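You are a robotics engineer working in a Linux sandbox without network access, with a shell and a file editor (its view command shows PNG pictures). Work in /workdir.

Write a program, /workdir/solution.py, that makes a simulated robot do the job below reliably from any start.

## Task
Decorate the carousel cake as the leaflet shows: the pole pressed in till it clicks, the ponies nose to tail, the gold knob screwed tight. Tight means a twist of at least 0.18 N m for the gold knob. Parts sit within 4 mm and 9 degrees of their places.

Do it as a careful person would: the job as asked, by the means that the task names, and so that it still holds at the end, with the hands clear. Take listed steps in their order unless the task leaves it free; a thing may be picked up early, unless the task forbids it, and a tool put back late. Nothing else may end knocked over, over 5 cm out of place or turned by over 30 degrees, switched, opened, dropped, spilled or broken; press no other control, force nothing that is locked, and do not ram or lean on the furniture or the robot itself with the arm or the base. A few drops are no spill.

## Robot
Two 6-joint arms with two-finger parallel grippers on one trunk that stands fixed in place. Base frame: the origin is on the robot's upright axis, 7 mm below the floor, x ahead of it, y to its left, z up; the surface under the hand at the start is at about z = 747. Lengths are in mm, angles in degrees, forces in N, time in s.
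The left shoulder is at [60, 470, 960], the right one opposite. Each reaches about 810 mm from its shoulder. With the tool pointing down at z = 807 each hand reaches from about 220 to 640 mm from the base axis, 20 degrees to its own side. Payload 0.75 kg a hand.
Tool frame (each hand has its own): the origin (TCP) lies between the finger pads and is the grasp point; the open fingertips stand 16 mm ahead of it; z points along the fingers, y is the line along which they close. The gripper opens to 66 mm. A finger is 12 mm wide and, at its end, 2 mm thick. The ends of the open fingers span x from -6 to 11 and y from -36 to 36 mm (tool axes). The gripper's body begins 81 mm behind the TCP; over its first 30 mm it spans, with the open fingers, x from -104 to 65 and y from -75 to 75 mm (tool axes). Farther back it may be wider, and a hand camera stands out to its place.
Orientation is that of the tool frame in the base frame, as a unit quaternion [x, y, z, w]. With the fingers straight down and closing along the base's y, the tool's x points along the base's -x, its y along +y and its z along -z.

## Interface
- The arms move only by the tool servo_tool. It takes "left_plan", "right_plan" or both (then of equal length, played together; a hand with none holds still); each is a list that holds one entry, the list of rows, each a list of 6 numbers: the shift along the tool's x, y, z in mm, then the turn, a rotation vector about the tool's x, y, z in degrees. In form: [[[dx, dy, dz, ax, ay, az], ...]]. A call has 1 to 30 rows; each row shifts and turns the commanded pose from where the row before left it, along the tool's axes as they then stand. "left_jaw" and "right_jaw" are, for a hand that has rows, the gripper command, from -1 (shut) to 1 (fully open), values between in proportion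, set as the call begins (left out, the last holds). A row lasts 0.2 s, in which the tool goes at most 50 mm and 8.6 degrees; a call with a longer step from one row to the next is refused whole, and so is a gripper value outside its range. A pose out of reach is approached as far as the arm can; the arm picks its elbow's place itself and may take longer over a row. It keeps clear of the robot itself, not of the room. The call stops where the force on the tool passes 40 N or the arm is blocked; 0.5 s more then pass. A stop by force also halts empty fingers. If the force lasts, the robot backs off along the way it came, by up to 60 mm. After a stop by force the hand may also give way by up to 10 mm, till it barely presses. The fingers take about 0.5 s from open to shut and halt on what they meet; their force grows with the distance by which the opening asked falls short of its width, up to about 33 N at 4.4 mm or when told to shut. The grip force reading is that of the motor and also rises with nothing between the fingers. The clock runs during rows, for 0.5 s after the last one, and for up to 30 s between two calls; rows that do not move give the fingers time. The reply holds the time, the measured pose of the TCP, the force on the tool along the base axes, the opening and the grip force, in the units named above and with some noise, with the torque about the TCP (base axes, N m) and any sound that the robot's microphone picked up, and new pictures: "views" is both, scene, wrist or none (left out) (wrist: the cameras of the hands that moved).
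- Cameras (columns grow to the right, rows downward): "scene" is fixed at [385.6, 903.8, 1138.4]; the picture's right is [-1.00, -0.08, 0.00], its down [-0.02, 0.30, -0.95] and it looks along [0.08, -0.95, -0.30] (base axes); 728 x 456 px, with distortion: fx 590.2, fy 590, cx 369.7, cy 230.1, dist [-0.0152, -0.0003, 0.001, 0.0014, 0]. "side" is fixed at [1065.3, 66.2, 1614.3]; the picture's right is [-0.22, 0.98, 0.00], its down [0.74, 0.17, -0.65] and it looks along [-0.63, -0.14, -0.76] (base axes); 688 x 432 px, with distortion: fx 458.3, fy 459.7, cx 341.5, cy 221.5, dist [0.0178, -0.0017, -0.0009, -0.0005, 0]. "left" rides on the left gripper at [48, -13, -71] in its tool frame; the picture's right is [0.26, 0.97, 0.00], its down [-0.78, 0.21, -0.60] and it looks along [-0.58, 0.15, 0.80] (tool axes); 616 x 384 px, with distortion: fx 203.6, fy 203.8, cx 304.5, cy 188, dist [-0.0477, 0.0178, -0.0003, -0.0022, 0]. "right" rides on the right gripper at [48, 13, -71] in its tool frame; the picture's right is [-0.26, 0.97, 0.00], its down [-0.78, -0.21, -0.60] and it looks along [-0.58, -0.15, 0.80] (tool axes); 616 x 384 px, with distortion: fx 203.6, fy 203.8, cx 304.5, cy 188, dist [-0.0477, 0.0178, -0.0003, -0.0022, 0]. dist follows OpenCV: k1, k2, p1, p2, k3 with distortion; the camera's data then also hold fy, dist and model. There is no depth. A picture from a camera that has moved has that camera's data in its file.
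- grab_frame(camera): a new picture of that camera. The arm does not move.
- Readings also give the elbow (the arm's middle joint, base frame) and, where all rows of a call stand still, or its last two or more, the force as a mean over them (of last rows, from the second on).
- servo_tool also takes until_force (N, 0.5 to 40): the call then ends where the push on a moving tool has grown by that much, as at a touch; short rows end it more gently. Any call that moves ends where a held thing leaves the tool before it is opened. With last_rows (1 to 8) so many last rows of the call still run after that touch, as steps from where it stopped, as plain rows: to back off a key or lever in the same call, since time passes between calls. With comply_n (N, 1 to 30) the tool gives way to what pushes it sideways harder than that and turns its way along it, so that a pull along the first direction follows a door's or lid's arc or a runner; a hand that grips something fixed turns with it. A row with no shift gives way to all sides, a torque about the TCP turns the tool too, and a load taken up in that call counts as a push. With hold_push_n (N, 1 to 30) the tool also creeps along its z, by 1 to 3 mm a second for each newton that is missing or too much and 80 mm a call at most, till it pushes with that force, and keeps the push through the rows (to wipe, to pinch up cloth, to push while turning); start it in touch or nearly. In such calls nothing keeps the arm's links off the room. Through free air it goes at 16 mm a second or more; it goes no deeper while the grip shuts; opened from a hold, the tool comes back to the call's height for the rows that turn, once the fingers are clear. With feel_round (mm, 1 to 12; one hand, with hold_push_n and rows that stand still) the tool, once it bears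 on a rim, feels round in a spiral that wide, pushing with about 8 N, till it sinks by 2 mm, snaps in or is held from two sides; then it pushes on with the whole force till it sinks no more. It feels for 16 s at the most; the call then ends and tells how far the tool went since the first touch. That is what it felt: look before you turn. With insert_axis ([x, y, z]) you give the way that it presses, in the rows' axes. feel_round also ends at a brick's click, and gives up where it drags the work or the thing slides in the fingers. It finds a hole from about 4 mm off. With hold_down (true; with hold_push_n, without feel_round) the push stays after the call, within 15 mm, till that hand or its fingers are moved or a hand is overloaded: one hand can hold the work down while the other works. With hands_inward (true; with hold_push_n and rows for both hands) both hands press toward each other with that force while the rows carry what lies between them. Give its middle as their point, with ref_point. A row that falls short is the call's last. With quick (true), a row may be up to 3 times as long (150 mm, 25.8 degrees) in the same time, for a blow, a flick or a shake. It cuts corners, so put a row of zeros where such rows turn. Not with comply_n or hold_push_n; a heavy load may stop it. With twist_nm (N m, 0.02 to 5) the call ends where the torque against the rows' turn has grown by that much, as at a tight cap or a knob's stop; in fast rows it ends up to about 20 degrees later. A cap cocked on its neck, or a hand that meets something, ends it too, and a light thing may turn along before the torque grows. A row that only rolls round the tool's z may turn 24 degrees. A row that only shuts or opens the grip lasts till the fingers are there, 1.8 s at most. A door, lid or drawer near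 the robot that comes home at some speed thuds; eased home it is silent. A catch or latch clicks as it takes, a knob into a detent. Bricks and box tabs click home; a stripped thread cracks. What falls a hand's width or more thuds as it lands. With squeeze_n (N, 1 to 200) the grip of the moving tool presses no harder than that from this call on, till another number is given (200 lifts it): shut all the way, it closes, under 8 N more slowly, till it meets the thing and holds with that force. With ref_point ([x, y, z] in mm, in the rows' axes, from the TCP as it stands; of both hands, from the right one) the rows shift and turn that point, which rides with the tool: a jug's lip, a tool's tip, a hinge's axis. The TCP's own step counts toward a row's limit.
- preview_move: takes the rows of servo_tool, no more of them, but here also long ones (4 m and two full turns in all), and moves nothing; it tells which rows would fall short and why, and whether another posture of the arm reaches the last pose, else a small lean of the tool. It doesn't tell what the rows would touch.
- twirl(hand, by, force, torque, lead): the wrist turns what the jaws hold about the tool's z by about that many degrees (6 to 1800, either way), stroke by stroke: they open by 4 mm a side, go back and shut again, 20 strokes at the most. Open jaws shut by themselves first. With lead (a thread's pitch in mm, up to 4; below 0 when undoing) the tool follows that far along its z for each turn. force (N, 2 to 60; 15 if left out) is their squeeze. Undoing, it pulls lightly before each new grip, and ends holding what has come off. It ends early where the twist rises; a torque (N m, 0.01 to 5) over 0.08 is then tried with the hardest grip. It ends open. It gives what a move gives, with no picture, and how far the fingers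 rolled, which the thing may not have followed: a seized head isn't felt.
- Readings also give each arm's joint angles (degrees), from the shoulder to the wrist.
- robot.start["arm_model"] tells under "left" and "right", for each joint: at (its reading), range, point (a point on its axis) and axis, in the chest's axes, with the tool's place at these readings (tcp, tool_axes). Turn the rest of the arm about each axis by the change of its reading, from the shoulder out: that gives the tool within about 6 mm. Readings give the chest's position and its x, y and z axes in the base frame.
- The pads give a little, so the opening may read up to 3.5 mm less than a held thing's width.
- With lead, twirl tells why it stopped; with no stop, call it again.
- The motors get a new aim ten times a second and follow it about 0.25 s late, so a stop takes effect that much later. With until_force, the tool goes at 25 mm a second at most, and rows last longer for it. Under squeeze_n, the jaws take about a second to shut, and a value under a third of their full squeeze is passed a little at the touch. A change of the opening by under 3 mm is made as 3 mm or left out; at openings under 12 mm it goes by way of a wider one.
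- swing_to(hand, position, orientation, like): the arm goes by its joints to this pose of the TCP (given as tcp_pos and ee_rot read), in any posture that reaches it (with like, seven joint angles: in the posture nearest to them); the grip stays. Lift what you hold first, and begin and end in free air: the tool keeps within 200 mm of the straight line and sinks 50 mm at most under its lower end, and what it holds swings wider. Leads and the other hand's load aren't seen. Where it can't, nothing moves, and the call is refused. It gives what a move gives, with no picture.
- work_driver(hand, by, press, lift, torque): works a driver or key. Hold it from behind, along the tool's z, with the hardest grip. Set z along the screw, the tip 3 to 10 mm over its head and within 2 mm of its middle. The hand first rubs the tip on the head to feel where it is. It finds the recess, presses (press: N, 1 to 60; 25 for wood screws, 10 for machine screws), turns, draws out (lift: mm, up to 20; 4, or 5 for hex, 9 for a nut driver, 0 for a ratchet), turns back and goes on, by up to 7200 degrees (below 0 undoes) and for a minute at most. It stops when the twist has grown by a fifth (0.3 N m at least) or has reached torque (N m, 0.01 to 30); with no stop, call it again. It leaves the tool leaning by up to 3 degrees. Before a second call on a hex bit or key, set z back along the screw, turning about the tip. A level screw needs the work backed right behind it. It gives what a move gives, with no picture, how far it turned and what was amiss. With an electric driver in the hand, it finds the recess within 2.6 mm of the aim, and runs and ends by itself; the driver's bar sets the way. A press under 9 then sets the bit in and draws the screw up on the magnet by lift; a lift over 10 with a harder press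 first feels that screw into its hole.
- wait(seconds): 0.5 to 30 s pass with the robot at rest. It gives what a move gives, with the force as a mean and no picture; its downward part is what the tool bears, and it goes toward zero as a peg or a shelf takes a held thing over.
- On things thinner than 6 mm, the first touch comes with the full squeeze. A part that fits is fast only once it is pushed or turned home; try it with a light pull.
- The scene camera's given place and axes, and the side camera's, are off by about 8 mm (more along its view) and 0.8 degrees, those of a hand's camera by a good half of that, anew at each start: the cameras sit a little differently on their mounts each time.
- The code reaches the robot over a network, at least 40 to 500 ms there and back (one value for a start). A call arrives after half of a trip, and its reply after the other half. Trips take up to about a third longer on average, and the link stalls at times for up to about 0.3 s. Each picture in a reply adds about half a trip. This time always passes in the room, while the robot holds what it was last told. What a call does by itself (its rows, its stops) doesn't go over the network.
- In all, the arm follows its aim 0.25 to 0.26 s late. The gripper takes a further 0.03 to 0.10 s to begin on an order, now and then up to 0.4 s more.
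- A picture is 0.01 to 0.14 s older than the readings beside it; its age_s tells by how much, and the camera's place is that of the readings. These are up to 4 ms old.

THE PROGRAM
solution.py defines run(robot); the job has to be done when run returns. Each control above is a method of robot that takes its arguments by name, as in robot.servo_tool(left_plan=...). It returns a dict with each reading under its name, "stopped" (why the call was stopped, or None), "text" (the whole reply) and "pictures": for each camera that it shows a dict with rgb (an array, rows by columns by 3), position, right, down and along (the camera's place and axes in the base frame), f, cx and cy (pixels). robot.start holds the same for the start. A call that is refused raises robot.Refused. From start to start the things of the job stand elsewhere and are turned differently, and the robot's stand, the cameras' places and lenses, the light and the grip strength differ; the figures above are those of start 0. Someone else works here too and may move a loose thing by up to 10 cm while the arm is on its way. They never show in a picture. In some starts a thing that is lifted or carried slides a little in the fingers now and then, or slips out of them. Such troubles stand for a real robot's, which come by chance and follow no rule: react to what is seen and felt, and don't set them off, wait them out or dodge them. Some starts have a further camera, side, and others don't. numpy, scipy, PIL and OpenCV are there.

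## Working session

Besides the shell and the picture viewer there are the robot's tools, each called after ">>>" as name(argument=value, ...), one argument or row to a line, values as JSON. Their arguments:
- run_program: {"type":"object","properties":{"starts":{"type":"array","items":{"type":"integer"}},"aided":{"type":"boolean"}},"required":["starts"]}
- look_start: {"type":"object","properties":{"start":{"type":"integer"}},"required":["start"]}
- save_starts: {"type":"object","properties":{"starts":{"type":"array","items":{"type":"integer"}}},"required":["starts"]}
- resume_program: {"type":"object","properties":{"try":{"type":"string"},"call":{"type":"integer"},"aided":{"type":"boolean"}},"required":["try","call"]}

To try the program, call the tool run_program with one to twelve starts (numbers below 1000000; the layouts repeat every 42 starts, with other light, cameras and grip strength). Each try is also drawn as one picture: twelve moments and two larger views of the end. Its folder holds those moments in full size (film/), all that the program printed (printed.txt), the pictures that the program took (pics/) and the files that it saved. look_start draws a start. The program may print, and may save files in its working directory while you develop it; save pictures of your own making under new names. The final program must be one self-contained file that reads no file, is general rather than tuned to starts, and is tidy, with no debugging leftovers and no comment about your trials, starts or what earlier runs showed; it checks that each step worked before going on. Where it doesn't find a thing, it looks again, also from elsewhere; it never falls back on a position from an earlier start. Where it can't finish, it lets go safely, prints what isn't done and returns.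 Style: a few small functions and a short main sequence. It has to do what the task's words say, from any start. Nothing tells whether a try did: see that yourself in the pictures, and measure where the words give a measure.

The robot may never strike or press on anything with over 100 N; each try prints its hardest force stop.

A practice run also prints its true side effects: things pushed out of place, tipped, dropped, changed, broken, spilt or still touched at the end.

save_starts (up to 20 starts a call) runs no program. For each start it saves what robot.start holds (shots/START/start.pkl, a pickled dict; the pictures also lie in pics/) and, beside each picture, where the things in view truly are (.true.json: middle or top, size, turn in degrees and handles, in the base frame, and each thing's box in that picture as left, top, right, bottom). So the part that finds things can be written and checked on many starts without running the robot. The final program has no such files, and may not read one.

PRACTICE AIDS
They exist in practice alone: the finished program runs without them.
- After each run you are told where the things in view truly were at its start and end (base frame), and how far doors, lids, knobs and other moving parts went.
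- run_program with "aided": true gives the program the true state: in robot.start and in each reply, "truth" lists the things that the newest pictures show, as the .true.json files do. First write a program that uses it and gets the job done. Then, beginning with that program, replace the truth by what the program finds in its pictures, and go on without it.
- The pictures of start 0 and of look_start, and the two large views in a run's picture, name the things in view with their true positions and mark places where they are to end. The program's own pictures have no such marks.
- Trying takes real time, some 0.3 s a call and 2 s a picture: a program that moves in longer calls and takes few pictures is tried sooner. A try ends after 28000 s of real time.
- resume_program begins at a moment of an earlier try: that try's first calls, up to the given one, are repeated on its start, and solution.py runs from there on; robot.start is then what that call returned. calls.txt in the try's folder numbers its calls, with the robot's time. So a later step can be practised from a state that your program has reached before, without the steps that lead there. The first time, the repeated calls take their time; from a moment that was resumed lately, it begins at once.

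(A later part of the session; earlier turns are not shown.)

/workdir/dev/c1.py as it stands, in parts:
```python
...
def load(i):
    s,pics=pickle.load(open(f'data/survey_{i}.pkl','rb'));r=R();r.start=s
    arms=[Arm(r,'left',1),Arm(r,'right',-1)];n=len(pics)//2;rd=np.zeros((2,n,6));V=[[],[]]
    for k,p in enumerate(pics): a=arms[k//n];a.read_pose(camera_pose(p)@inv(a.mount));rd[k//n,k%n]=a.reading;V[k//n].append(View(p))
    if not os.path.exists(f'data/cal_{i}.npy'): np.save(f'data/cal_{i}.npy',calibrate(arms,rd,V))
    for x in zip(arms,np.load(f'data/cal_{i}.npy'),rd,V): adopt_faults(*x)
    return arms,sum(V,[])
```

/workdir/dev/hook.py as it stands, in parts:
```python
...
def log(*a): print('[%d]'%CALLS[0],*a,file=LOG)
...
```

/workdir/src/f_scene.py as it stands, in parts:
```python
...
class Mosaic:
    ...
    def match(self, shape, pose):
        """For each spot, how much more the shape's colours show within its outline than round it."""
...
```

```bash
cd /workdir && for r in runs/095_*; do echo -n "$r: "; grep -A1 -E "swivel .* of -45" $r/log.txt | grep -v '^--' | sed 's/\.,\.,\.,\.,\.,\.//' | tr -s ' ' | tr '\n' ' '; grep -c "stroke twist" $r/log.txt; grep -E "REPLY|TROUBLE" $r/log.txt | grep -v -i "snap" | cut -c1-210; done; cat tmp/ends.py
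```

```text
runs/095_start504: [1070] swivel -44 of -45 T 0.25 25.7 [1071] locate canopy 1 seen 0.97 d [-0.42 0.43 -0.07] dtilt 0.1 at [433.5 2.38 931.14] tilt 0.4 yaw -162.6 1
[1140] TROUBLE the pole is not where it should be
runs/095_start507: [1079] swivel -45 of -45 T 0.15 25.5 [1080] locate canopy 1 seen 0.94 d [-0.04 0.12 -0.12] dtilt 0.1 at [429.25 32.92 929.82] tilt 0.2 yaw -151.2 1
[1149] TROUBLE the pole is not where it should be
[1206] TROUBLE the pole is not where it should be
[1264] TROUBLE the pole is not where it should be
runs/095_start510: [1053] swivel -45 of -45 T 0.26 25.5 [1054] locate canopy 1 seen 0.97 d [ 0.31 -0.31 -0.09] dtilt 0.2 at [461.84 -8.24 926.16] tilt 0.1 yaw -161.1 1
[1123] TROUBLE the pole is not where it should be
[1180] TROUBLE the pole is not where it should be
runs/095_start513: [880] swivel -44 of -45 T 0.32 25.2 [881] locate canopy 1 seen 0.93 d [-1.39 -0.55 0.04] dtilt 0.2 at [436.64 -99.93 940.6 ] tilt 0.2 yaw 19.1 1
[973] TROUBLE the pole is not where it should be
runs/095_start516: [1233] swivel -45 of -45 T 0.11 25.4 [1234] locate canopy 1 seen 0.96 d [0.41 0.5 0.07] dtilt 0.1 at [451.55 29.49 939.33] tilt 0.1 yaw -115.0 1
[1305] TROUBLE the pole is not where it should be
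runs/095_start519: [1144] swivel -45 of -45 T 0.2 25.5 [1145] locate canopy 1 seen 0.96 d [ 0.12 0.33 -0.48] dtilt 0.2 at [468.59 -49.44 933.76] tilt 0.3 yaw 64.2 1
[189] TROUBLE the pink meringue is not where it should be
[232] TROUBLE the pink meringue is not where it should be
[236] REPLY servo_tool {'left hand out of reach, approached as far as the arm can': "row 1 (row 1: the arm would meet the robot's body; short by 12.0 mm and 0.0 degrees)"} None
[236] TROUBLE the left arm fell short
[238] REPLY servo_tool {'left hand out of reach, approached as far as the arm can': "row 4 (row 4: the arm would meet the robot's body; short by 5.0 mm and 0.0 degrees)"} None
[238] TROUBLE the left arm fell short
[1222] TROUBLE the pole is not where it should be
runs/095_start522: [686] swivel -45 of -45 T 0.09 3.5 [687] locate white pony 1 seen 0.78 d [0.42 0.28 0.29] dtilt 0.7 at [488.67 33.04 840.24] tilt 1.1 yaw 145.9 [1136] swivel -45 of -45 T 0.17 25.7 [1137] locate canopy 1 seen 0.98 d [-0.79 -0.68 0.13] dtilt 0.0 at [457.93 -14.77 923.13] tilt 0.2 yaw -123.3 1
[231] TROUBLE the yellow meringue is not where it should be
[275] TROUBLE the yellow meringue is not where it should be
[1201] TROUBLE the pole is not where it should be
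runs/095_start525: [1031] swivel -44 of -45 T 0.21 25.4 [1032] locate canopy 1 seen 0.95 d [-0.33 0.08 0.1 ] dtilt 0.2 at [417.06 -54.14 927.89] tilt 0.2 yaw 65.4 1
[231] TROUBLE the pink meringue is not where it should be
[275] TROUBLE the pink meringue is not where it should be
[527] REPLY servo_tool {'stopped in row 4 (left hand)': 'the held thing left the tool; the commanded pose is now the measured one'} stopped in row 4 (left hand): the held thing left the tool; the commanded pose
[527] TROUBLE the left arm stopped in row 4 (left hand): the held thing left the tool; the commanded pose is now the measured one
[1096] TROUBLE the pole is not where it should be
runs/095_start528: [1198] swivel -45 of -45 T 0.25 25.5 [1199] locate canopy 1 seen 0.96 d [-0.02 0.67 0.05] dtilt 0.1 at [463.78 11.35 921.16] tilt 0.1 yaw -165.0 1
[285] TROUBLE the pink meringue is not where it should be
[329] TROUBLE the pink meringue is not where it should be
[1275] TROUBLE the pole is not where it should be
runs/095_start531: [1013] swivel -45 of -45 T 0.21 25.5 [1014] locate canopy 1 seen 0.93 d [-0.47 0.32 -0.01] dtilt 0.1 at [473.25 -74.75 927.88] tilt 0.1 yaw 109.8 1
[1086] TROUBLE the pole is not where it should be
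runs/095_start534: [1076] swivel -45 of -45 T 0.28 25.4 [1077] locate canopy 1 seen 0.97 d [-0.82 -0.66 0.08] dtilt 0.0 at [497.9 -74.41 927.92] tilt 0.3 yaw -155.8 1
[1158] TROUBLE the pole is not where it should be
[1215] TROUBLE the pole is not where it should be
runs/095_start537: [1111] swivel -44 of -45 T 0.17 25.6 [1112] locate canopy 1 seen 0.93 d [0.62 0.44 0.17] dtilt 0.2 at [428.02 -28.72 925.06] tilt 0.2 yaw -114.7 1
[832] TROUBLE the knob is not where it should be
[875] TROUBLE the knob is not where it should be
[875] TROUBLE the pink pony is not where it should be
[1184] TROUBLE the pole is not where it should be
[1238] TROUBLE the pole is not where it should be
[1293] TROUBLE the pole is not where it should be
import sys,glob,cv2,numpy as np,re,json
rows=[]
for a in sys.argv[1:]:
    d,xyz=a.split(':'); c=np.array(eval(xyz),float)
    f=sorted(glob.glob(f'runs/{d}/pics/*.png'),key=lambda p:int(re.findall(r'(\d+)_',p.split('/')[-1])[0]))[-20:]
    ims=[]
    for i in (1,3,11,13):
        j=json.load(open(f[i][:-3]+'json')); im=cv2.imread(f[i])
        j=j.get('camera',j) if isinstance(j.get('camera'),dict) else j
        p=c+[0,0,70]-np.array(j['position']); u=j['cx']+j['f']*(p@j['right'])/(p@j['along']); v=j['cy']+j['f']*(p@j['down'])/(p@j['along'])
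        im=cv2.resize(cv2.getRectSubPix(im,(220,240),(float(u),float(v))),None,fx=2,fy=2,interpolation=cv2.INTER_CUBIC)
        cv2.putText(im,d,(5,20),0,0.6,(0,255,255),2); ims.append(im)
    rows.append(np.hstack(ims))
cv2.imwrite('tmp/a.png',np.vstack(rows))
```

```bash
cd /workdir && for r in runs/095_*; do echo -n "$r: "; grep -E "canopy turned" $r/log.txt | tail -1 | cut -c1-30; done; sed -n 195,275p src/f_scene.py; python tmp/ends.py 095_start504:432,7,783 095_start519:464,-56,788 095_start525:420,-51,786 095_start537:431,-34,779
```

```text
runs/095_start504: [1071]   canopy turned 23.6 .,
runs/095_start507: [1080]   canopy turned 18.6 .,
runs/095_start510: [1054]   canopy turned 21.8 .,
runs/095_start513: [881]   canopy turned 20.2 .,.
runs/095_start516: [1234]   canopy turned 25.0 .,
runs/095_start519: [1145]   canopy turned 22.6 .,
runs/095_start522: [1137]   canopy turned 26.3 .,
runs/095_start525: [1032]   canopy turned 21.6 .,
runs/095_start528: [1199]   canopy turned 21.5 .,
runs/095_start531: [1014]   canopy turned 22.0 .,
runs/095_start534: [1077]   canopy turned 20.2 .,
runs/095_start537: [1112]   canopy turned 23.9 .,

def search_table(scene, thing, views):
    kind, mosaic = thing.kind, Mosaic(views, scene.bodies(), scene.table, *WORK_AREA)
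    spreads = [5, 5, 8 if kind is CAKE else 1.5, 0, 0, 5 * bool(kind.period)], [5, 5, 1.5, 3, 3, 5]
    for poses, spread in zip(postures(kind), spreads):
        if thing.lost and poses:
            scene.try_poses(thing, scene.ground, mosaic.candidates(kind.shape, poses, 6), spread, views)


def presence(scene, meringue, places, views):
    """For each place on the board, the share of the sights of it that show the meringue's colour."""
    colours = [meringue.kind.shape.colours[0], COLOUR["board"], COLOUR["ring"], COLOUR["table"]]
    points, votes, count = places[:, None] + circle(4, 10, 5), 1, 2
    for view in views:
        pixels, behind = view.project(points), trace(view, scene.bodies(meringue), points.reshape(-1, 3), scene.table)[1]
        clear = view.shows(pixels) & np.isin(behind, colours[1:]).reshape(len(places), -1)
        nearest = np.argmin([colour_misfit(view.tones(pixels), colour) for colour in colours], axis=0)
        votes, count = votes + (clear & (nearest == 0)).sum(1), count + clear.sum(1)
    return votes / count


def search_board(scene, meringue, views):
    cake, seats = scene[CAKE], np.concatenate([circle(radius, BOARD, 180) for radius in range(110, 140, 4)])
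    seats = seats[KDTree(scene.cloud(cake)).query(apply(cake.pose, seats))[0] > 14]
    shares = presence(scene, meringue, apply(cake.pose, seats), views)
    if shares.max() > 0.7:
        near = norm(seats - seats[shares.argmax()], axis=1) < 20
        scene.put(meringue, cake, shift(*np.average(seats, axis=0, weights=near * shares ** 4)))


def search_cake(scene, views):
    """Find the cake, keeping its rings' numbers, and take the table's height from it."""
    cake, before = scene[CAKE], scene[CAKE].pose
    search_table(scene, cake, views)
    if not cake.lost:
        scene.move(cake, cake.pose_like(before))
        scene.table = cake.place[2]
        scene.spots = Mosaic(views, [], scene.table, *WORK_AREA).table_spots()


def see_if_toppled(scene, thing, views):
    """A squat thing looks much the same lying as standing: take it to lie if that fits the views clearly better."""
    shape, others = thing.kind.shape, scene.bodies(thing)
    standing = fit_shape(shape, thing.pose, [1.5, 1.5, 0.7, 0, 0, 0], views, others, scene.table)[1]
    if standing < 0.8:
        fits = [fit_shape(shape, thing.pose @ lying @ shift(*-shape.middle), [3, 3, 1.5, 3, 3, 10], views, others,
                          scene.table) for lying in postures(thing.kind)[1][::3]]
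        pose, seen = max(fits, key=lambda fit: fit[1])
        if seen > max(standing, CLEARLY_SEEN) + 0.1:
            scene.put(thing, scene.ground, pose)


def search(scene, views):
    """Look in the views for the things that are lost. Gives those that still are."""
    if scene[CAKE].lost:
        search_cake(scene, views)
    for thing in scene.things:
        if thing.lost and thing.base not in (None, scene.ground) and thing.kind not in MERINGUES:
            scene.try_poses(thing, thing.base, [thing.pose @ turn("z", spin) for spin in (0, *thing.kind.spins)],
                            [1.5, 1.5, 1, 1.2, 1.2, 4 * bool(thing.kind.period)], views)
        if thing.lost and thing.kind in HOLES:
            search_holes(scene, thing, views)
        if thing.lost and thing.kind in MERINGUES and not scene[CAKE].lost:
            search_board(scene, thing, views)
        if thing.lost and thing.kind is not CAKE:
            search_table(scene, thing, views)
    for thing in scene.on(scene.ground):
        if thing.kind in (KNOB, *MERINGUES) and not thing.lost and not thing.lies:
            see_if_toppled(scene, thing, views)
    return [thing for thing in scene.things if thing.lost]


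def saddle_misfit(scene, pose, views):
    """With the deck at this pose, how badly the red saddles of the ponies set on it agree with the views."""
    scene.move(scene[DECK], pose)
    bodies = scene.bodies(*[pony for pony in scene.on(scene[DECK]) if not pony.done])
    region, misfit = np.mgrid[-9:9:3, -9:10:3, 39:50:5].reshape(3, -1).T, 0
    points = np.array([apply(pose @ seat, region) for seat in PONY_SEATS])
    for view in views:
        pixels, colours = view.project(points), trace(view, bodies, points.reshape(-1, 3), scene.table)[1]
        seen, expected = (np.sqrt((red & view.shows(pixels)).sum(1) + 1) for red in
```

View /workdir/tmp/a.png

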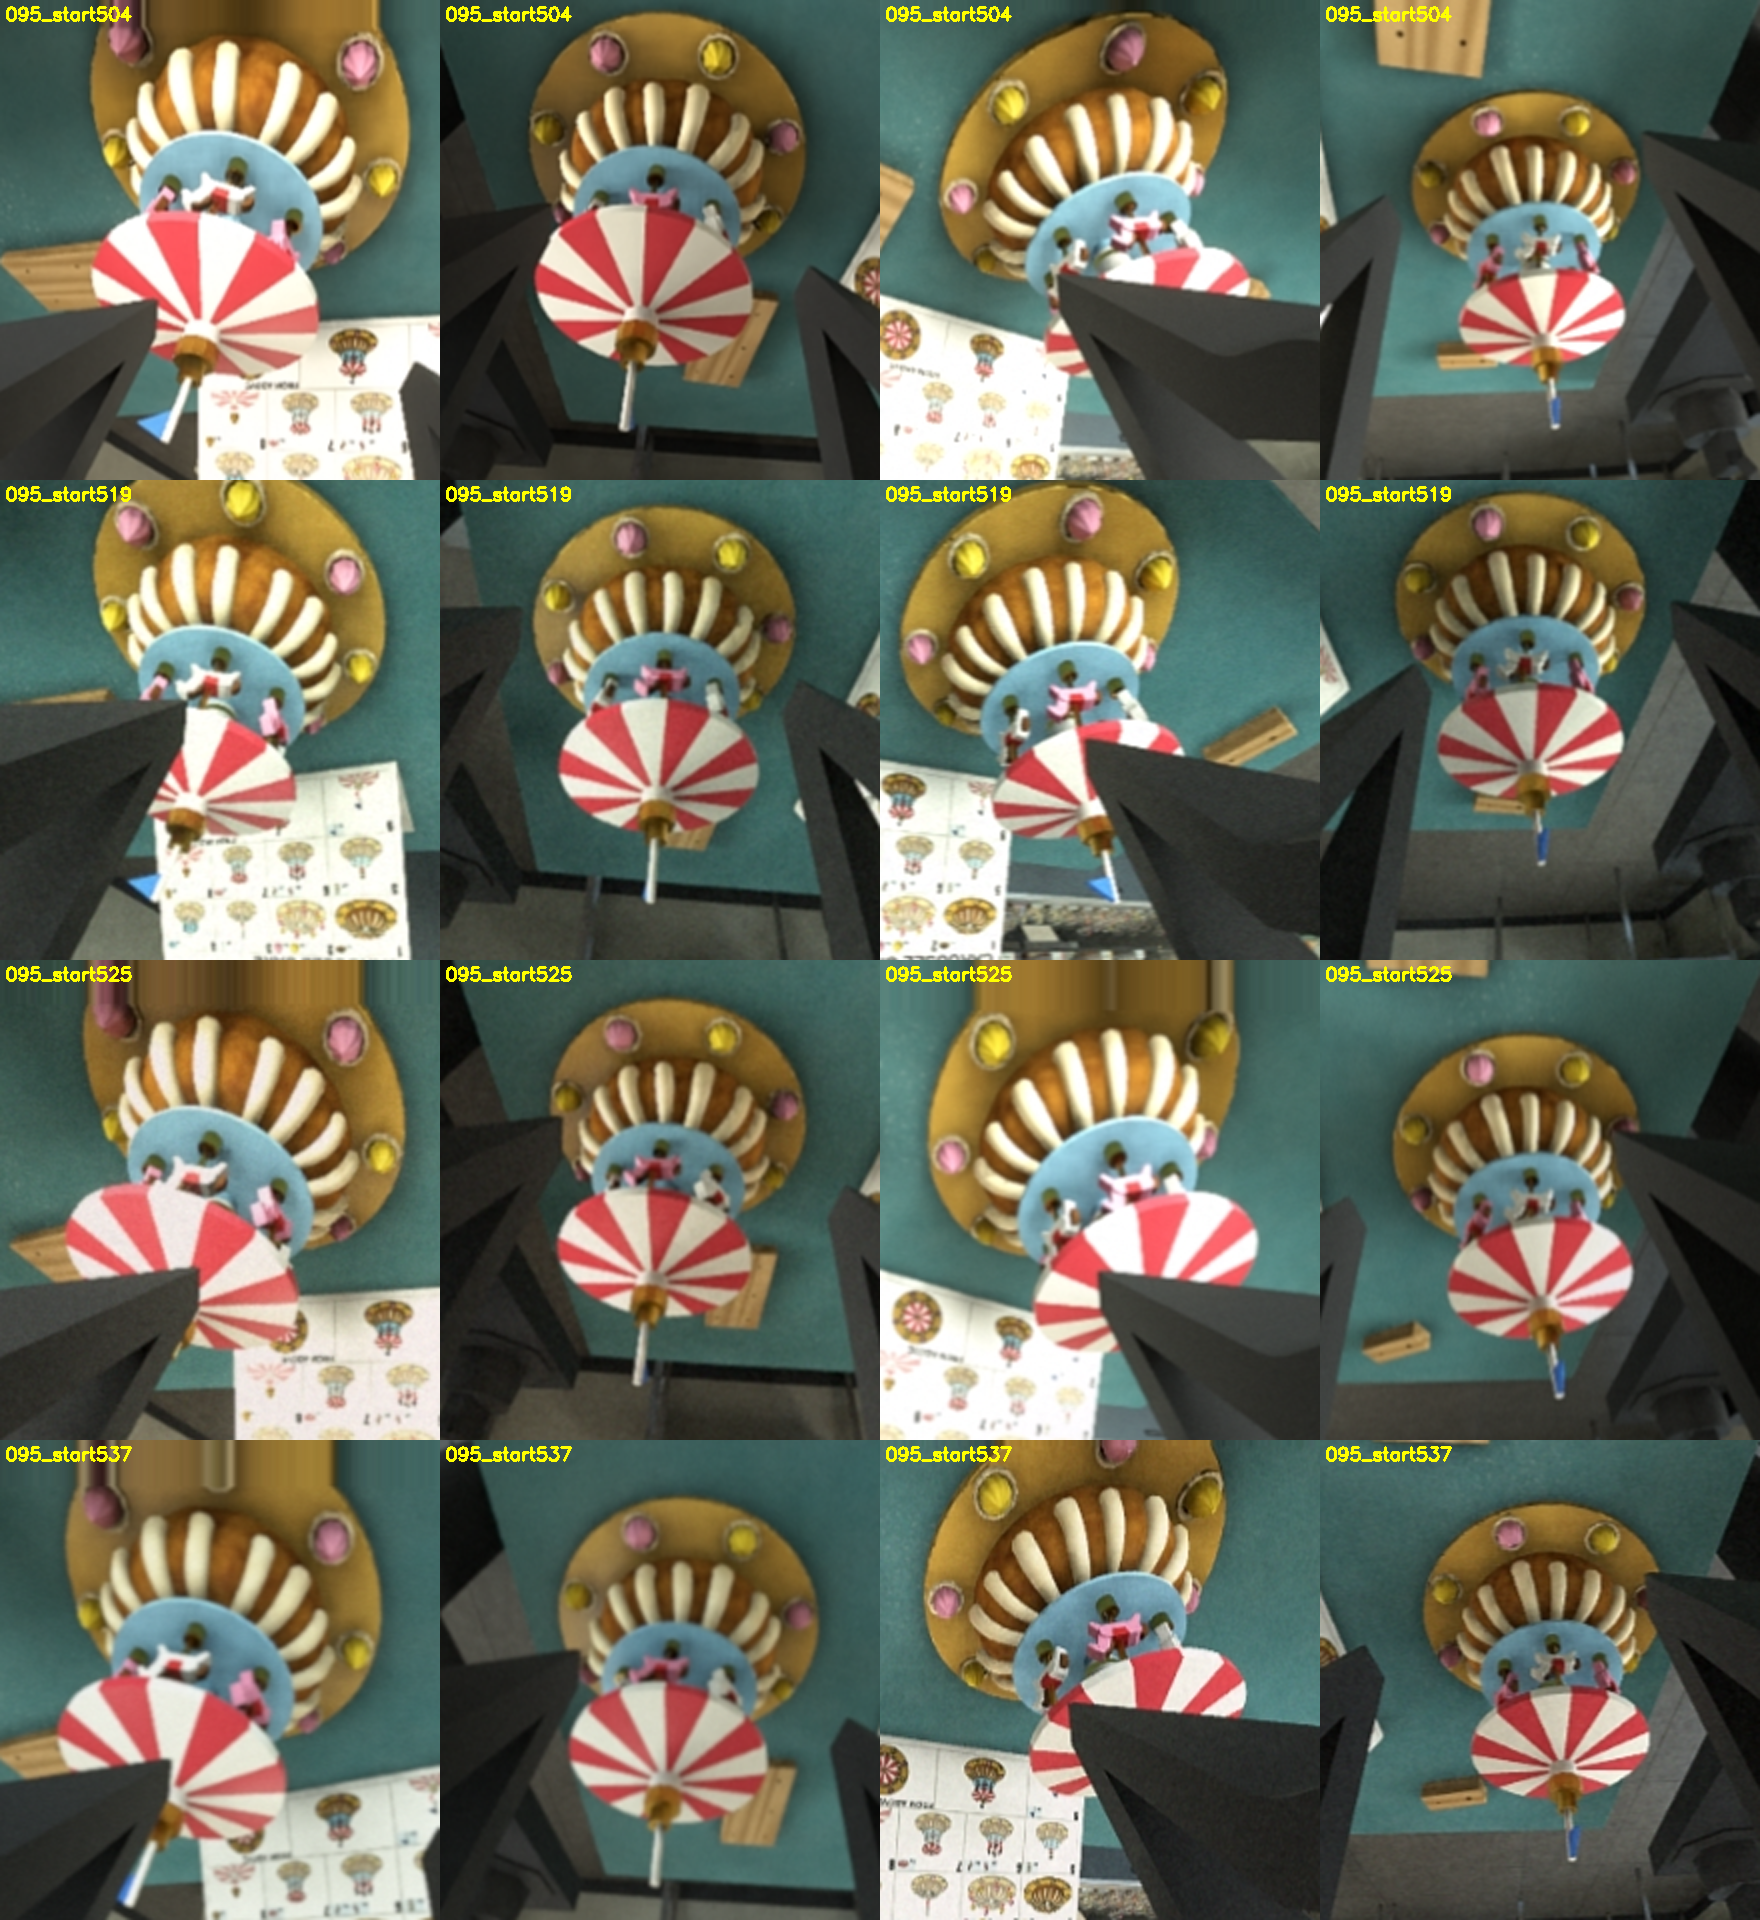

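```bash
cd /workdir && sed -n 1066,1074p runs/095_start504/calls.txt | cut -c1-260; n=$(grep -m1 -E "swivel .* of -45" runs/094_start445/log.txt | tr -d '[' | cut -d']' -f1); echo $n; sed -n $((n-4)),$((n+3))p runs/094_start445/calls.txt | cut -c1-260; grep -h -E "swivel .* of -4[59] .* 2[0-9]\.[0-9]$" runs/094_*/log.txt | awk '{print $5,$7}' | tr '\n' ';'; echo; cat runs/091_start4{36,45}/printed.txt; sed -n 520,560p runs/095_start525/calls.txt | head -0; ./lg 095_start525 515 640 'settle|FOUND|follow' | head -60 | cut -c1-170
```

```text
1066 1945.0 s servo_tool
1067 1946.0 s servo_tool
1068 1947.1 s servo_tool
1069 1947.3 s grab_frame
1070 1951.0 s servo_tool
1071 1951.2 s grab_frame
1072 1952.6 s servo_tool
1073 1954.5 s servo_tool
1074 1961.7 s servo_tool
597
593 914.7 s servo_tool
594 915.7 s servo_tool
595 915.8 s grab_frame
596 916.2 s grab_frame
597 918.8 s servo_tool
598 918.9 s grab_frame
599 919.3 s grab_frame
600 920.4 s servo_tool
-45 0.23;-49 0.31;-45 0.35;-49 0.3;-45 0.28;-49 0.25;-45 0.29;-49 0.31;-45 0.21;-49 0.22;-45 0.29;-49 0.17;-45 0.17;-49 0.21;-45 0.16;-49 0.18;-45 0.21;-49 0.22;-45 0.13;-49 0.19;
5/0.2:STOP w10 c2 T-0.12>-0.20; 5/0.26:no w44 c31 T-0.14>0.17; 8.2/0.26:STOP w4 c2 T0.03>-0.16; 8.2/0.32:STOP w9 c5 T-0.09>-0.12; 8.2/0.4:STOP w16 c5 T-0.03>-0.18; ['snap', '']
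5/0.2:STOP w20 c12 T0.00>-0.22; 5/0.26:STOP w19 c10 T0.01>-0.09; 5/0.32:STOP w7 c3 T0.00>-0.21; 5/0.4:STOP w20 c15 T-0.10>-0.14; [518] locate pole 2 seen 0.8 d [-0.0 -0.8 -1.3] dtilt 0.3 at [415.2 -55.5 804.2] tilt 0.3 yaw -1.3
[520] locate deck 1 seen 0.9 d [-1.0 0.3 -0.2] dtilt 0.0 at [528.4 170.8 735.9] tilt 0.0 yaw 27.2
[525] grasp opening 22.2
[526] glide {} err [-1.8 1.0 -6.0] F [1.4, -0.5, -6.9] open 22.1
[527] REPLY servo_tool {'stopped in row 4 (left hand)': 'the held thing left the tool; the commanded pose is now the measured one'} stopped in row 4 (
[527] TROUBLE the left arm stopped in row 4 (left hand): the held thing left the tool; the commanded pose is now the measured one
[529] glide {} err [0.0 -0.1 -3.5] F [4.5, -3.1, -4.0] open 34.0
[570] PLAN deck 2 cost 4.6 left lean 28 h 13 from [537. 160. 736.] to pole [415. -55. 839.] turn -82
[575] locate pole 2 seen 0.7 d [0.4 -0.5 -1.7] dtilt 0.1 at [415.2 -55.5 803.8] tilt 0.3 yaw -1.4
[577] locate deck 1 seen 0.9 d [-0.2 0.3 -0.0] dtilt 0.0 at [536.5 160.7 736.2] tilt 0.0 yaw 20.1
[580] grasp opening 22.4
[581] glide {} err [-0.4 -0.0 -4.1] F [4.6, -4.6, -6.9] open 22.3
[585] locate deck 1 seen 0.8 d [-0.7 -0.2 -0.3] dtilt 0.6 at [413.6 -55.2 982.9] tilt 0.7 yaw -54.6
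[592] glide {'push': 0.5} err [-0.2 0.5 -7.1] F [12.1, -16.3, 1.7] open 21.6
[593] glide {'push': 0.5} err [0.1 -0.0 -3.1] F [10.6, -15.1, 2.4] open 21.6
[594] glide {'push': 0.5} err [-0.5 0.6 -9.1] F [11.9, -16.9, 0.3] open 21.6
[595] glide {'push': 0.5} err [-0.2 0.9 -4.4] F [-0.5, -0.2, -0.7] open 21.6
[596] glide {'push': 0.5} err [0.6 0.6 -3.0] F [0.3, -0.4, 3.4] open 21.6
[597] glide {'push': 0.5} err [0.6 0.0 -2.4] F [-0.8, -0.8, 3.2] open 21.6
[598] glide {'push': 0.5} err [0.0 -0.0 -2.3] F [0.4, -1.4, 2.8] open 21.6
[599] glide {'push': 0.5} err [0.1 0.0 1.3] F [0.7, -0.8, 7.9] open 21.6
[600] glide {'push': 1.5} err [0.2 -0.0 1.2] F [-2.3, 5.4, 8.3] open 21.6
[601] glide {'push': 2.5} err [0.2 -0.0 1.2] F [3.1, -3.4, 10.3] open 21.6
[602] glide {'push': 4} err [0.2 0.0 1.2] F [-7.8, 10.4, 8.3] open 21.6
[603] glide {'push': 5.5} err [0.2 -0.0 1.2] F [3.1, -4.5, 11.3] open 21.6
[605] glide {} err [1.1 -1.9 -2.4] F [9.1, -12.6, -2.4] open 33.5
[606] locate deck 1 seen 0.9 d [-0.4 0.0 -0.4] dtilt 0.3 at [414.9 -55.4 839.1] tilt 0.5 yaw -61.3
[606] moved deck [0.4 -0.2 0.2 -0.0 0.2 0.1]
[606] DONE deck [-0.4 0.0 1.3 0.1 0.2 -59.8]
[606] PLAN barrel 2 cost 2.6 right lean 14 h 56 from [406. -548. 738.] to pole [415. -55. 854.] turn -39
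[609] locate barrel 1 seen 0.7 d [0.4 -1.4 0.5] dtilt 0.0 at [406.5 -549.1 737.6] tilt 0.0 yaw -0.0
[613] grasp opening 28.2
[614] glide {} err [-2.2 -0.0 -1.6] F [-1.1, 0.7, -5.5] open 28.2
[621] locate barrel 1 seen 0.9 d [0.6 1.0 -0.0] dtilt 1.4 at [417.0 -53.2 982.3] tilt 0.8 yaw -38.9
[621] locate pole 1 seen 0.9 d [-0.2 0.9 -0.] dtilt 1.0 at [414.9 -54.6 805.6] tilt 1.0 yaw -1.4
[624] glide {'push': 0.5} err [-0.8 -0.8 0.5] F [9.1, 11.2, 4.8] open 28.1
[625] glide {'push': 0.5} err [-0.2 -0.7 -0.8] F [11.6, 14.1, 6.9] open 28.1
[626] glide {'push': 0.5} err [0.7 0.0 12.0] F [6.1, 6.4, 11.0] open 28.1
[627] glide {'push': 1.5} err [-0.8 -1.5 2.1] F [-8.0, -8.8, 1.9] open 27.9
[628] glide {'push': 2.5} err [-1.3 -2.1 -1.6] F [-10.5, -13.6, -2.0] open 27.8
[629] glide {'push': 0.5} err [-1.2 -1.5 -0.3] F [5.2, 6.4, 5.6] open 26.9
[630] glide {'push': 0.5} err [-1. -1.3 -1.7] F [3.9, 4.7, 5.1] open 26.9
[631] glide {'push': 0.5} err [-0.5 -0.7 2.5] F [-0.4, -1.7, 5.6] open 26.9
[632] glide {'push': 1.5} err [-1.0 -1.5 -5.7] F [-5.8, -7.6, -0.7] open 26.9
[633] glide {'push': 0.5} err [-0.3 -0.6 1.1] F [-1.1, -1.4, 6.1] open 26.9
[634] glide {'push': 1.5} err [-0.2 -0.3 -0.6] F [-0.1, 0.0, 6.1] open 26.9
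[636] glide {} err [-1.2 -1.3 -3.8] F [-0.8, 0.0, -5.1] open 40.0
[637] locate barrel 1 seen 0.9 d [-0.4 -1.1 1.1] dtilt 1.1 at [415.1 -55.2 856.7] tilt 0.4 yaw -38.9
[637] moved barrel [-0.3 -0.0 2.9 0.4 0.2 0.]
[637] DONE barrel [-0.4 -1.1 1.1 1.0 -0.2 -37.4]
[637] PLAN white pony 2 cost 3.1 right lean 35 h 71 from [462. -431. 742.] to deck [443. -8. 844.] turn -117
[639] locate white pony 1 seen 0.8 d [1.3 1.0 -0.2] dtilt 0.9 at [463.7 -430.0 741.9] tilt 3.6 yaw -95.6
```

```bash
cd /workdir && python - <<'E'
import glob,re,numpy as np
for r in sorted(glob.glob('runs/095_*')+glob.glob('runs/094_*')+glob.glob('runs/091_*')+glob.glob('runs/088_*')[:5]):
    L=open(r+'/log.txt').read().splitlines();T={int(l.split()[0]):float(l.split()[1]) for l in open(r+'/calls.txt') if l[0].isdigit()}
    out=[]
    for i,l in enumerate(L):
        m=re.match(r'\[(\d+)\] +swivel (\S+) of (\S+) T (\S+) (\S+)',l)
        if m and float(m[5])>20:
            n=int(m[1]);c=[x for x in L[i:i+5] if 'canopy turned' in x]
            out.append('%s/%s %.1fs c%s'%(m[2],m[3],T[n]-T[n-1],c[0].split()[3] if c else '?'))
    print(r[5:],'; '.join(out[-3:] if '091' not in r and '094' not in r else [o for o in out if '/-45' in o or '/-49' in o][:5]))
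E
for s in 436 437 445 453 456 458; do cat runs/091_start$s/printed.txt; echo; done
```

```text
088_start452 -24/-24 3.5s c0.0; -24/-24 3.9s c4.8; -45/-45 3.8s c21.4
088_start453 -24/-24 3.8s c1.3; -7/-7 2.9s c3.9; -45/-45 4.7s c24.9
088_start456 -24/-24 3.8s c0.0; -24/-24 4.1s c3.6; -45/-45 4.3s c18.6
088_start458 -24/-24 5.3s c3.9; -45/-45 3.0s c13.4; -45/-45 5.4s c30.5
088_start464 -24/-24 3.5s c0.1; -24/-24 3.5s c4.3; -44/-45 4.5s c25.4
091_start436 -10/-45 1.8s c2.0; -44/-45 5.4s c30.6; -4/-49 1.5s c1.7; -9/-49 1.7s c5.3; -16/-49 1.8s c4.6
091_start437 -26/-45 3.6s c12.0; -9/-45 1.7s c3.6; -4/-45 1.4s c1.6; -37/-45 4.5s c28.1
091_start445 -20/-45 2.9s c11.9; -19/-45 2.9s c10.3; -7/-45 1.6s c3.4; -20/-45 2.9s c15.4
091_start453 -41/-45 5.7s c25.6; -8/-45 1.9s c2.8; -10/-45 2.0s c3.9; -27/-45 3.8s c17.4
091_start456 -17/-45 2.9s c6.5; -24/-45 3.2s c13.4; -10/-45 2.0s c5.9; -8/-45 1.7s c4.0
091_start458 -21/-45 3.1s c11.4; -36/-45 4.9s c25.7; -18/-45 2.8s c14.1; -21/-45 2.9s c10.6
094_start436 -44/-45 2.6s c19.6; -48/-49 2.1s c15.3; -45/-45 2.7s c18.1; -48/-49 2.1s c14.9
094_start437 
094_start445 -44/-45 2.6s c16.1; -49/-49 2.0s c12.6; -44/-45 2.7s c14.7; -48/-49 2.5s c18.1
094_start453 -44/-45 2.8s c16.1; -49/-49 3.4s c19.0; -44/-45 2.7s c16.6; -48/-49 3.1s c22.6
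094_start456 -45/-45 2.6s c15.0; -49/-49 3.2s c21.8; -45/-45 2.6s c17.7; -49/-49 3.0s c20.8
094_start458 -44/-45 2.6s c13.1; -49/-49 2.3s c15.7; -45/-45 2.6s c17.1; -49/-49 2.8s c20.5
095_start504 -24/-24 3.9s c0.7; -23/-24 5.3s c8.2; -44/-45 3.7s c23.6
095_start507 -23/-24 3.4s c0.0; -23/-24 6.0s c6.9; -45/-45 4.5s c18.6
095_start510 -23/-24 6.3s c1.4; -24/-24 5.5s c9.9; -45/-45 3.9s c21.8
095_start513 -24/-24 4.4s c0.1; -24/-24 5.7s c4.9; -44/-45 3.2s c20.2
095_start516 -24/-24 3.8s c-0.0; -24/-24 5.9s c4.0; -45/-45 4.3s c25.0
095_start519 -24/-24 3.6s c-0.1; -24/-24 3.5s c3.6; -45/-45 3.5s c22.6
095_start522 -24/-24 3.9s c0.5; -24/-24 5.0s c9.1; -45/-45 4.6s c26.3
095_start525 -24/-24 4.2s c0.1; -24/-24 5.4s c9.1; -44/-45 3.5s c21.6
095_start528 -24/-24 6.2s c0.7; -24/-24 4.6s c10.5; -45/-45 3.8s c21.5
095_start531 -24/-24 4.4s c0.7; -24/-24 5.2s c9.2; -45/-45 4.0s c22.0
095_start534 -9/-9 2.0s c-0.0; -24/-24 3.6s c3.8; -45/-45 3.5s c20.2
095_start537 -24/-24 3.7s c0.1; -24/-24 5.0s c4.3; -44/-45 3.7s c23.9
5/0.2:STOP w10 c2 T-0.12>-0.20; 5/0.26:no w44 c31 T-0.14>0.17; 8.2/0.26:STOP w4 c2 T0.03>-0.16; 8.2/0.32:STOP w9 c5 T-0.09>-0.12; 8.2/0.4:STOP w16 c5 T-0.03>-0.18; ['snap', '']

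5/0.2:STOP w26 c12 T-0.02>-0.19; 5/0.26:STOP w9 c4 T-0.02>-0.18; 5/0.32:STOP w4 c2 T-0.08>-0.37; 5/0.4:STOP w37 c28 T-0.16>-0.30; 
5/0.2:STOP w20 c12 T0.00>-0.22; 5/0.26:STOP w19 c10 T0.01>-0.09; 5/0.32:STOP w7 c3 T0.00>-0.21; 5/0.4:STOP w20 c15 T-0.10>-0.14; 
5/0.2:STOP w41 c26 T0.08>-0.35; 5/0.26:STOP w8 c3 T0.10>-0.18; 5/0.32:STOP w10 c4 T-0.13>-0.18; 5/0.4:STOP w27 c17 T0.00>-0.42; 
5/0.2:STOP w17 c7 T-0.03>-0.16; 5/0.26:STOP w24 c13 T0.05>-0.31; 5/0.32:STOP w10 c6 T0.05>-0.19; 5/0.4:STOP w8 c4 T-0.01>-0.17; 
5/0.2:STOP w21 c11 T0.00>-0.29; 5/0.26:STOP w36 c26 T-0.07>-0.38; 5/0.32:STOP w18 c14 T-0.07>-0.27; 5/0.4:STOP w21 c11 T-0.05>-0.24; 
```

```bash
cd /workdir && python - <<'E'
import glob,pickle,numpy as np
for f in sorted(glob.glob('runs/*/truth_end.pkl')):
    T=pickle.load(open(f,'rb'))
    d=[t for t in T if 'deck' in t['name']];P=[t for t in T if 'pony' in t['name'] and 'rack' not in t['name'] and t['centre'][2]>860]
    if d and P:
        d=d[0];o=[]
        for t in P:
            r=np.subtract(t['centre'],d['centre']);a=np.degrees(np.arctan2(r[1],r[0]));k=a-((a-d['yaw']+30)%60-30)
            o.append('%.1f/%.1f'%((t['yaw']-k-90+180)%360-180,t['tilt']))
        print(f[5:-14],' '.join(o))
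print(P[0])
E
grep -h STROKE runs/095_*/log.txt | awk '{print $NF}' | sort -n | uniq -c; grep -n -i "pony\|ponies" src/b_shapes*.py src/i_handle.py | head -30
```

```text
034_start12 3.0/8.0 15.0/10.0 15.0/10.0
034_start13 -1.0/8.0 2.0/8.0 2.0/8.0 -1.0/8.0 0.0/8.0 3.0/8.0
034_start14 -15.0/9.0 -15.0/9.0 15.0/9.0 15.0/9.0 -15.0/9.0 15.0/9.0
034_start15 1.0/8.0 -2.0/8.0 -1.0/8.0 1.0/8.0 5.0/8.0 -1.0/8.0
034_start16 3.0/8.0 -2.0/8.0 7.0/9.0 15.0/9.0 8.0/9.0 -14.0/9.0
034_start17 15.0/9.0 -5.0/8.0 15.0/9.0 -15.0/9.0 -15.0/9.0 -15.0/9.0
035_start12 -1.0/8.0 -3.0/8.0 -5.0/8.0 0.0/8.0 0.0/7.0 -1.0/8.0
035_start14 -1.0/8.0 -2.0/8.0 1.0/8.0 -1.0/8.0 -2.0/8.0 -3.0/8.0
035_start17 0.0/8.0 -2.0/8.0 1.0/7.0 1.0/8.0 -2.0/8.0 -1.0/8.0
035_start18 0.0/0.0 3.0/7.0 2.0/8.0 -1.0/7.0 -2.0/8.0 1.0/8.0
035_start19 0.0/8.0 0.0/8.0 0.0/8.0 0.0/8.0 1.0/7.0 0.0/8.0
035_start20 -3.0/8.0 2.0/8.0 -1.0/7.0 0.0/8.0 0.0/8.0 -3.0/8.0
035_start21 -1.0/8.0 3.0/8.0 3.0/8.0 -1.0/8.0 -2.0/8.0 4.0/8.0
035_start22 2.0/8.0 1.0/8.0 -1.0/8.0 -3.0/8.0 1.0/8.0 2.0/8.0
042_start2 0.0/8.0 3.0/8.0 -2.0/8.0 -1.0/8.0 -4.0/8.0 1.0/8.0
042_start23 -1.0/8.0 1.0/8.0 1.0/8.0 -1.0/8.0 -1.0/8.0 3.0/8.0
042_start24 0.0/8.0 -1.0/8.0 -4.0/8.0 1.0/7.0 -3.0/8.0 -1.0/8.0
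042_start26 0.0/8.0 -2.0/8.0 -1.0/8.0 -1.0/8.0 0.0/7.0 0.0/8.0
042_start27 0.0/8.0 0.0/7.0 -2.0/8.0 2.0/8.0 -3.0/8.0 -3.0/8.0
042_start28 -1.0/8.0 -2.0/8.0 5.0/8.0 -1.0/8.0 -4.0/8.0 2.0/8.0
042_start29 0.0/8.0 -1.0/7.0 3.0/7.0 1.0/8.0 -1.0/8.0 0.0/7.0
045_start25 1.0/8.0 -3.0/8.0 3.0/8.0 1.0/8.0 4.0/8.0 -1.0/8.0
045_start29 2.0/8.0 4.0/8.0 3.0/8.0 0.0/8.0 -1.0/8.0 3.0/8.0
045_start42 3.0/8.0 -1.0/8.0 0.0/8.0 1.0/8.0 0.0/8.0 -2.0/8.0
045_start43 4.0/8.0 -1.0/8.0 -1.0/8.0 1.0/8.0 -1.0/8.0 -3.0/8.0
045_start45 0.0/8.0 7.0/9.0 -1.0/8.0 -1.0/8.0 1.0/8.0 3.0/8.0
045_start46 0.0/8.0 2.0/8.0 0.0/8.0 0.0/8.0 -6.0/8.0 -6.0/8.0
045_start47 -1.0/8.0 -2.0/8.0 -1.0/8.0 -1.0/8.0 0.0/8.0 -1.0/8.0
045_start48 1.0/8.0 -3.0/8.0 1.0/8.0 -1.0/8.0 -13.0/9.0 5.0/8.0
047_start12609 -2.0/8.0 -2.0/8.0 3.0/8.0 0.0/8.0 -1.0/8.0 -1.0/8.0
047_start16810 2.0/8.0 -2.0/8.0 2.0/8.0 1.0/8.0 4.0/8.0 0.0/8.0
047_start21011 -2.0/8.0 2.0/8.0 6.0/8.0 -2.0/8.0 -2.0/8.0 3.0/8.0
047_start25212 5.0/8.0 0.0/7.0 2.0/8.0 3.0/8.0 2.0/8.0 0.0/8.0
047_start29413 1.0/8.0 2.0/8.0 3.0/8.0 2.0/8.0 -1.0/8.0 -2.0/8.0
047_start33616 -3.0/8.0 -1.0/8.0 3.0/7.0 1.0/8.0 2.0/8.0 2.0/8.0
047_start4207 -3.0/8.0 -1.0/8.0 0.0/8.0 -4.0/8.0 -3.0/8.0 1.0/8.0
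047_start8408 -1.0/8.0 -1.0/8.0 -1.0/8.0 1.0/8.0 -3.0/8.0 2.0/8.0
048_start56 -1.0/8.0 2.0/8.0 -1.0/8.0 1.0/8.0 3.0/8.0 1.0/8.0
048_start60 -5.0/8.0 -6.0/8.0 1.0/8.0 -3.0/8.0 3.0/8.0 -5.0/8.0
094_start436 -15.0/9.0 -15.0/9.0 15.0/9.0 -15.0/9.0 -15.0/9.0 -8.0/9.0
094_start437 1.0/8.0 0.0/8.0 -1.0/8.0 -2.0/8.0 -1.0/8.0 1.0/8.0
094_start445 -5.0/8.0 -15.0/9.0 -15.0/9.0 -8.0/9.0 15.0/9.0 3.0/8.0
094_start453 -15.0/9.0 -15.0/9.0 -15.0/9.0 -14.0/9.0 15.0/9.0 -15.0/9.0
094_start456 14.0/9.0 -16.0/9.0 15.0/9.0 -15.0/9.0 -15.0/9.0 9.0/9.0
094_start458 -14.0/9.0 -14.0/9.0 -12.0/9.0 15.0/9.0 15.0/9.0 -14.0/9.0
     43 127.5
     29 135.0
     15 142.5
     19 150.0
     14 157.5
      1 172.5
      1 187.5
      5 322.5
      6 330.0
src/b_shapes2.py:51:def pony_shape():
src/b_shapes2.py:103:PONY_SEATS = [upright(socket, 60 * number + 90) for number, socket in enumerate(SOCKETS)]
src/b_shapes2.py:118:PINK_PONY = Kind("pink pony", pony_shape(), 360, (64,), 5, 13)
src/b_shapes2.py:119:WHITE_PONY = Kind("white pony", pony_shape(), 360, (64,), 5, 13)
src/b_shapes2.py:126:       + [PINK_PONY, WHITE_PONY] * 3 + [PINK_MERINGUE, YELLOW_MERINGUE] * 4)
src/b_shapes2.py:127:PONIES, MERINGUES = (PINK_PONY, WHITE_PONY), (PINK_MERINGUE, YELLOW_MERINGUE)
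src/b_shapes2.py:129:         **dict.fromkeys(PONIES, {RACK: RACK_HOLES, DECK: SOCKETS})}
src/i_handle.py:101:    """Tip the held pony toward the pole: leaning outward, it would wedge in its socket when it is lifted."""
src/i_handle.py:102:    pony, inward = arm.held, unit((deck.place - arm.held.place) * [1, 1, 0])
src/i_handle.py:103:    angle = np.clip(6 - np.degrees(pony.pose[:3, 2] @ inward), 0, 4.5)
src/i_handle.py:104:    arm.glide(from_row([*pony.place, *angle * np.cross(UP, inward)]) @ shift(*-pony.place) @ arm.tool)
src/i_handle.py:117:        raise Trouble("the deck comes up with the pony")
src/i_handle.py:159:        if thing.kind in PONIES and not (seen and thing.is_at(base.pose @ seat)):
src/i_handle.py:250:        slack = 2.5 + attempt if thing.kind in PONIES else 5 + attemptTraceback (most recent call last):
  File "<stdin>", line 11, in <module>
IndexError: list index out of range
```

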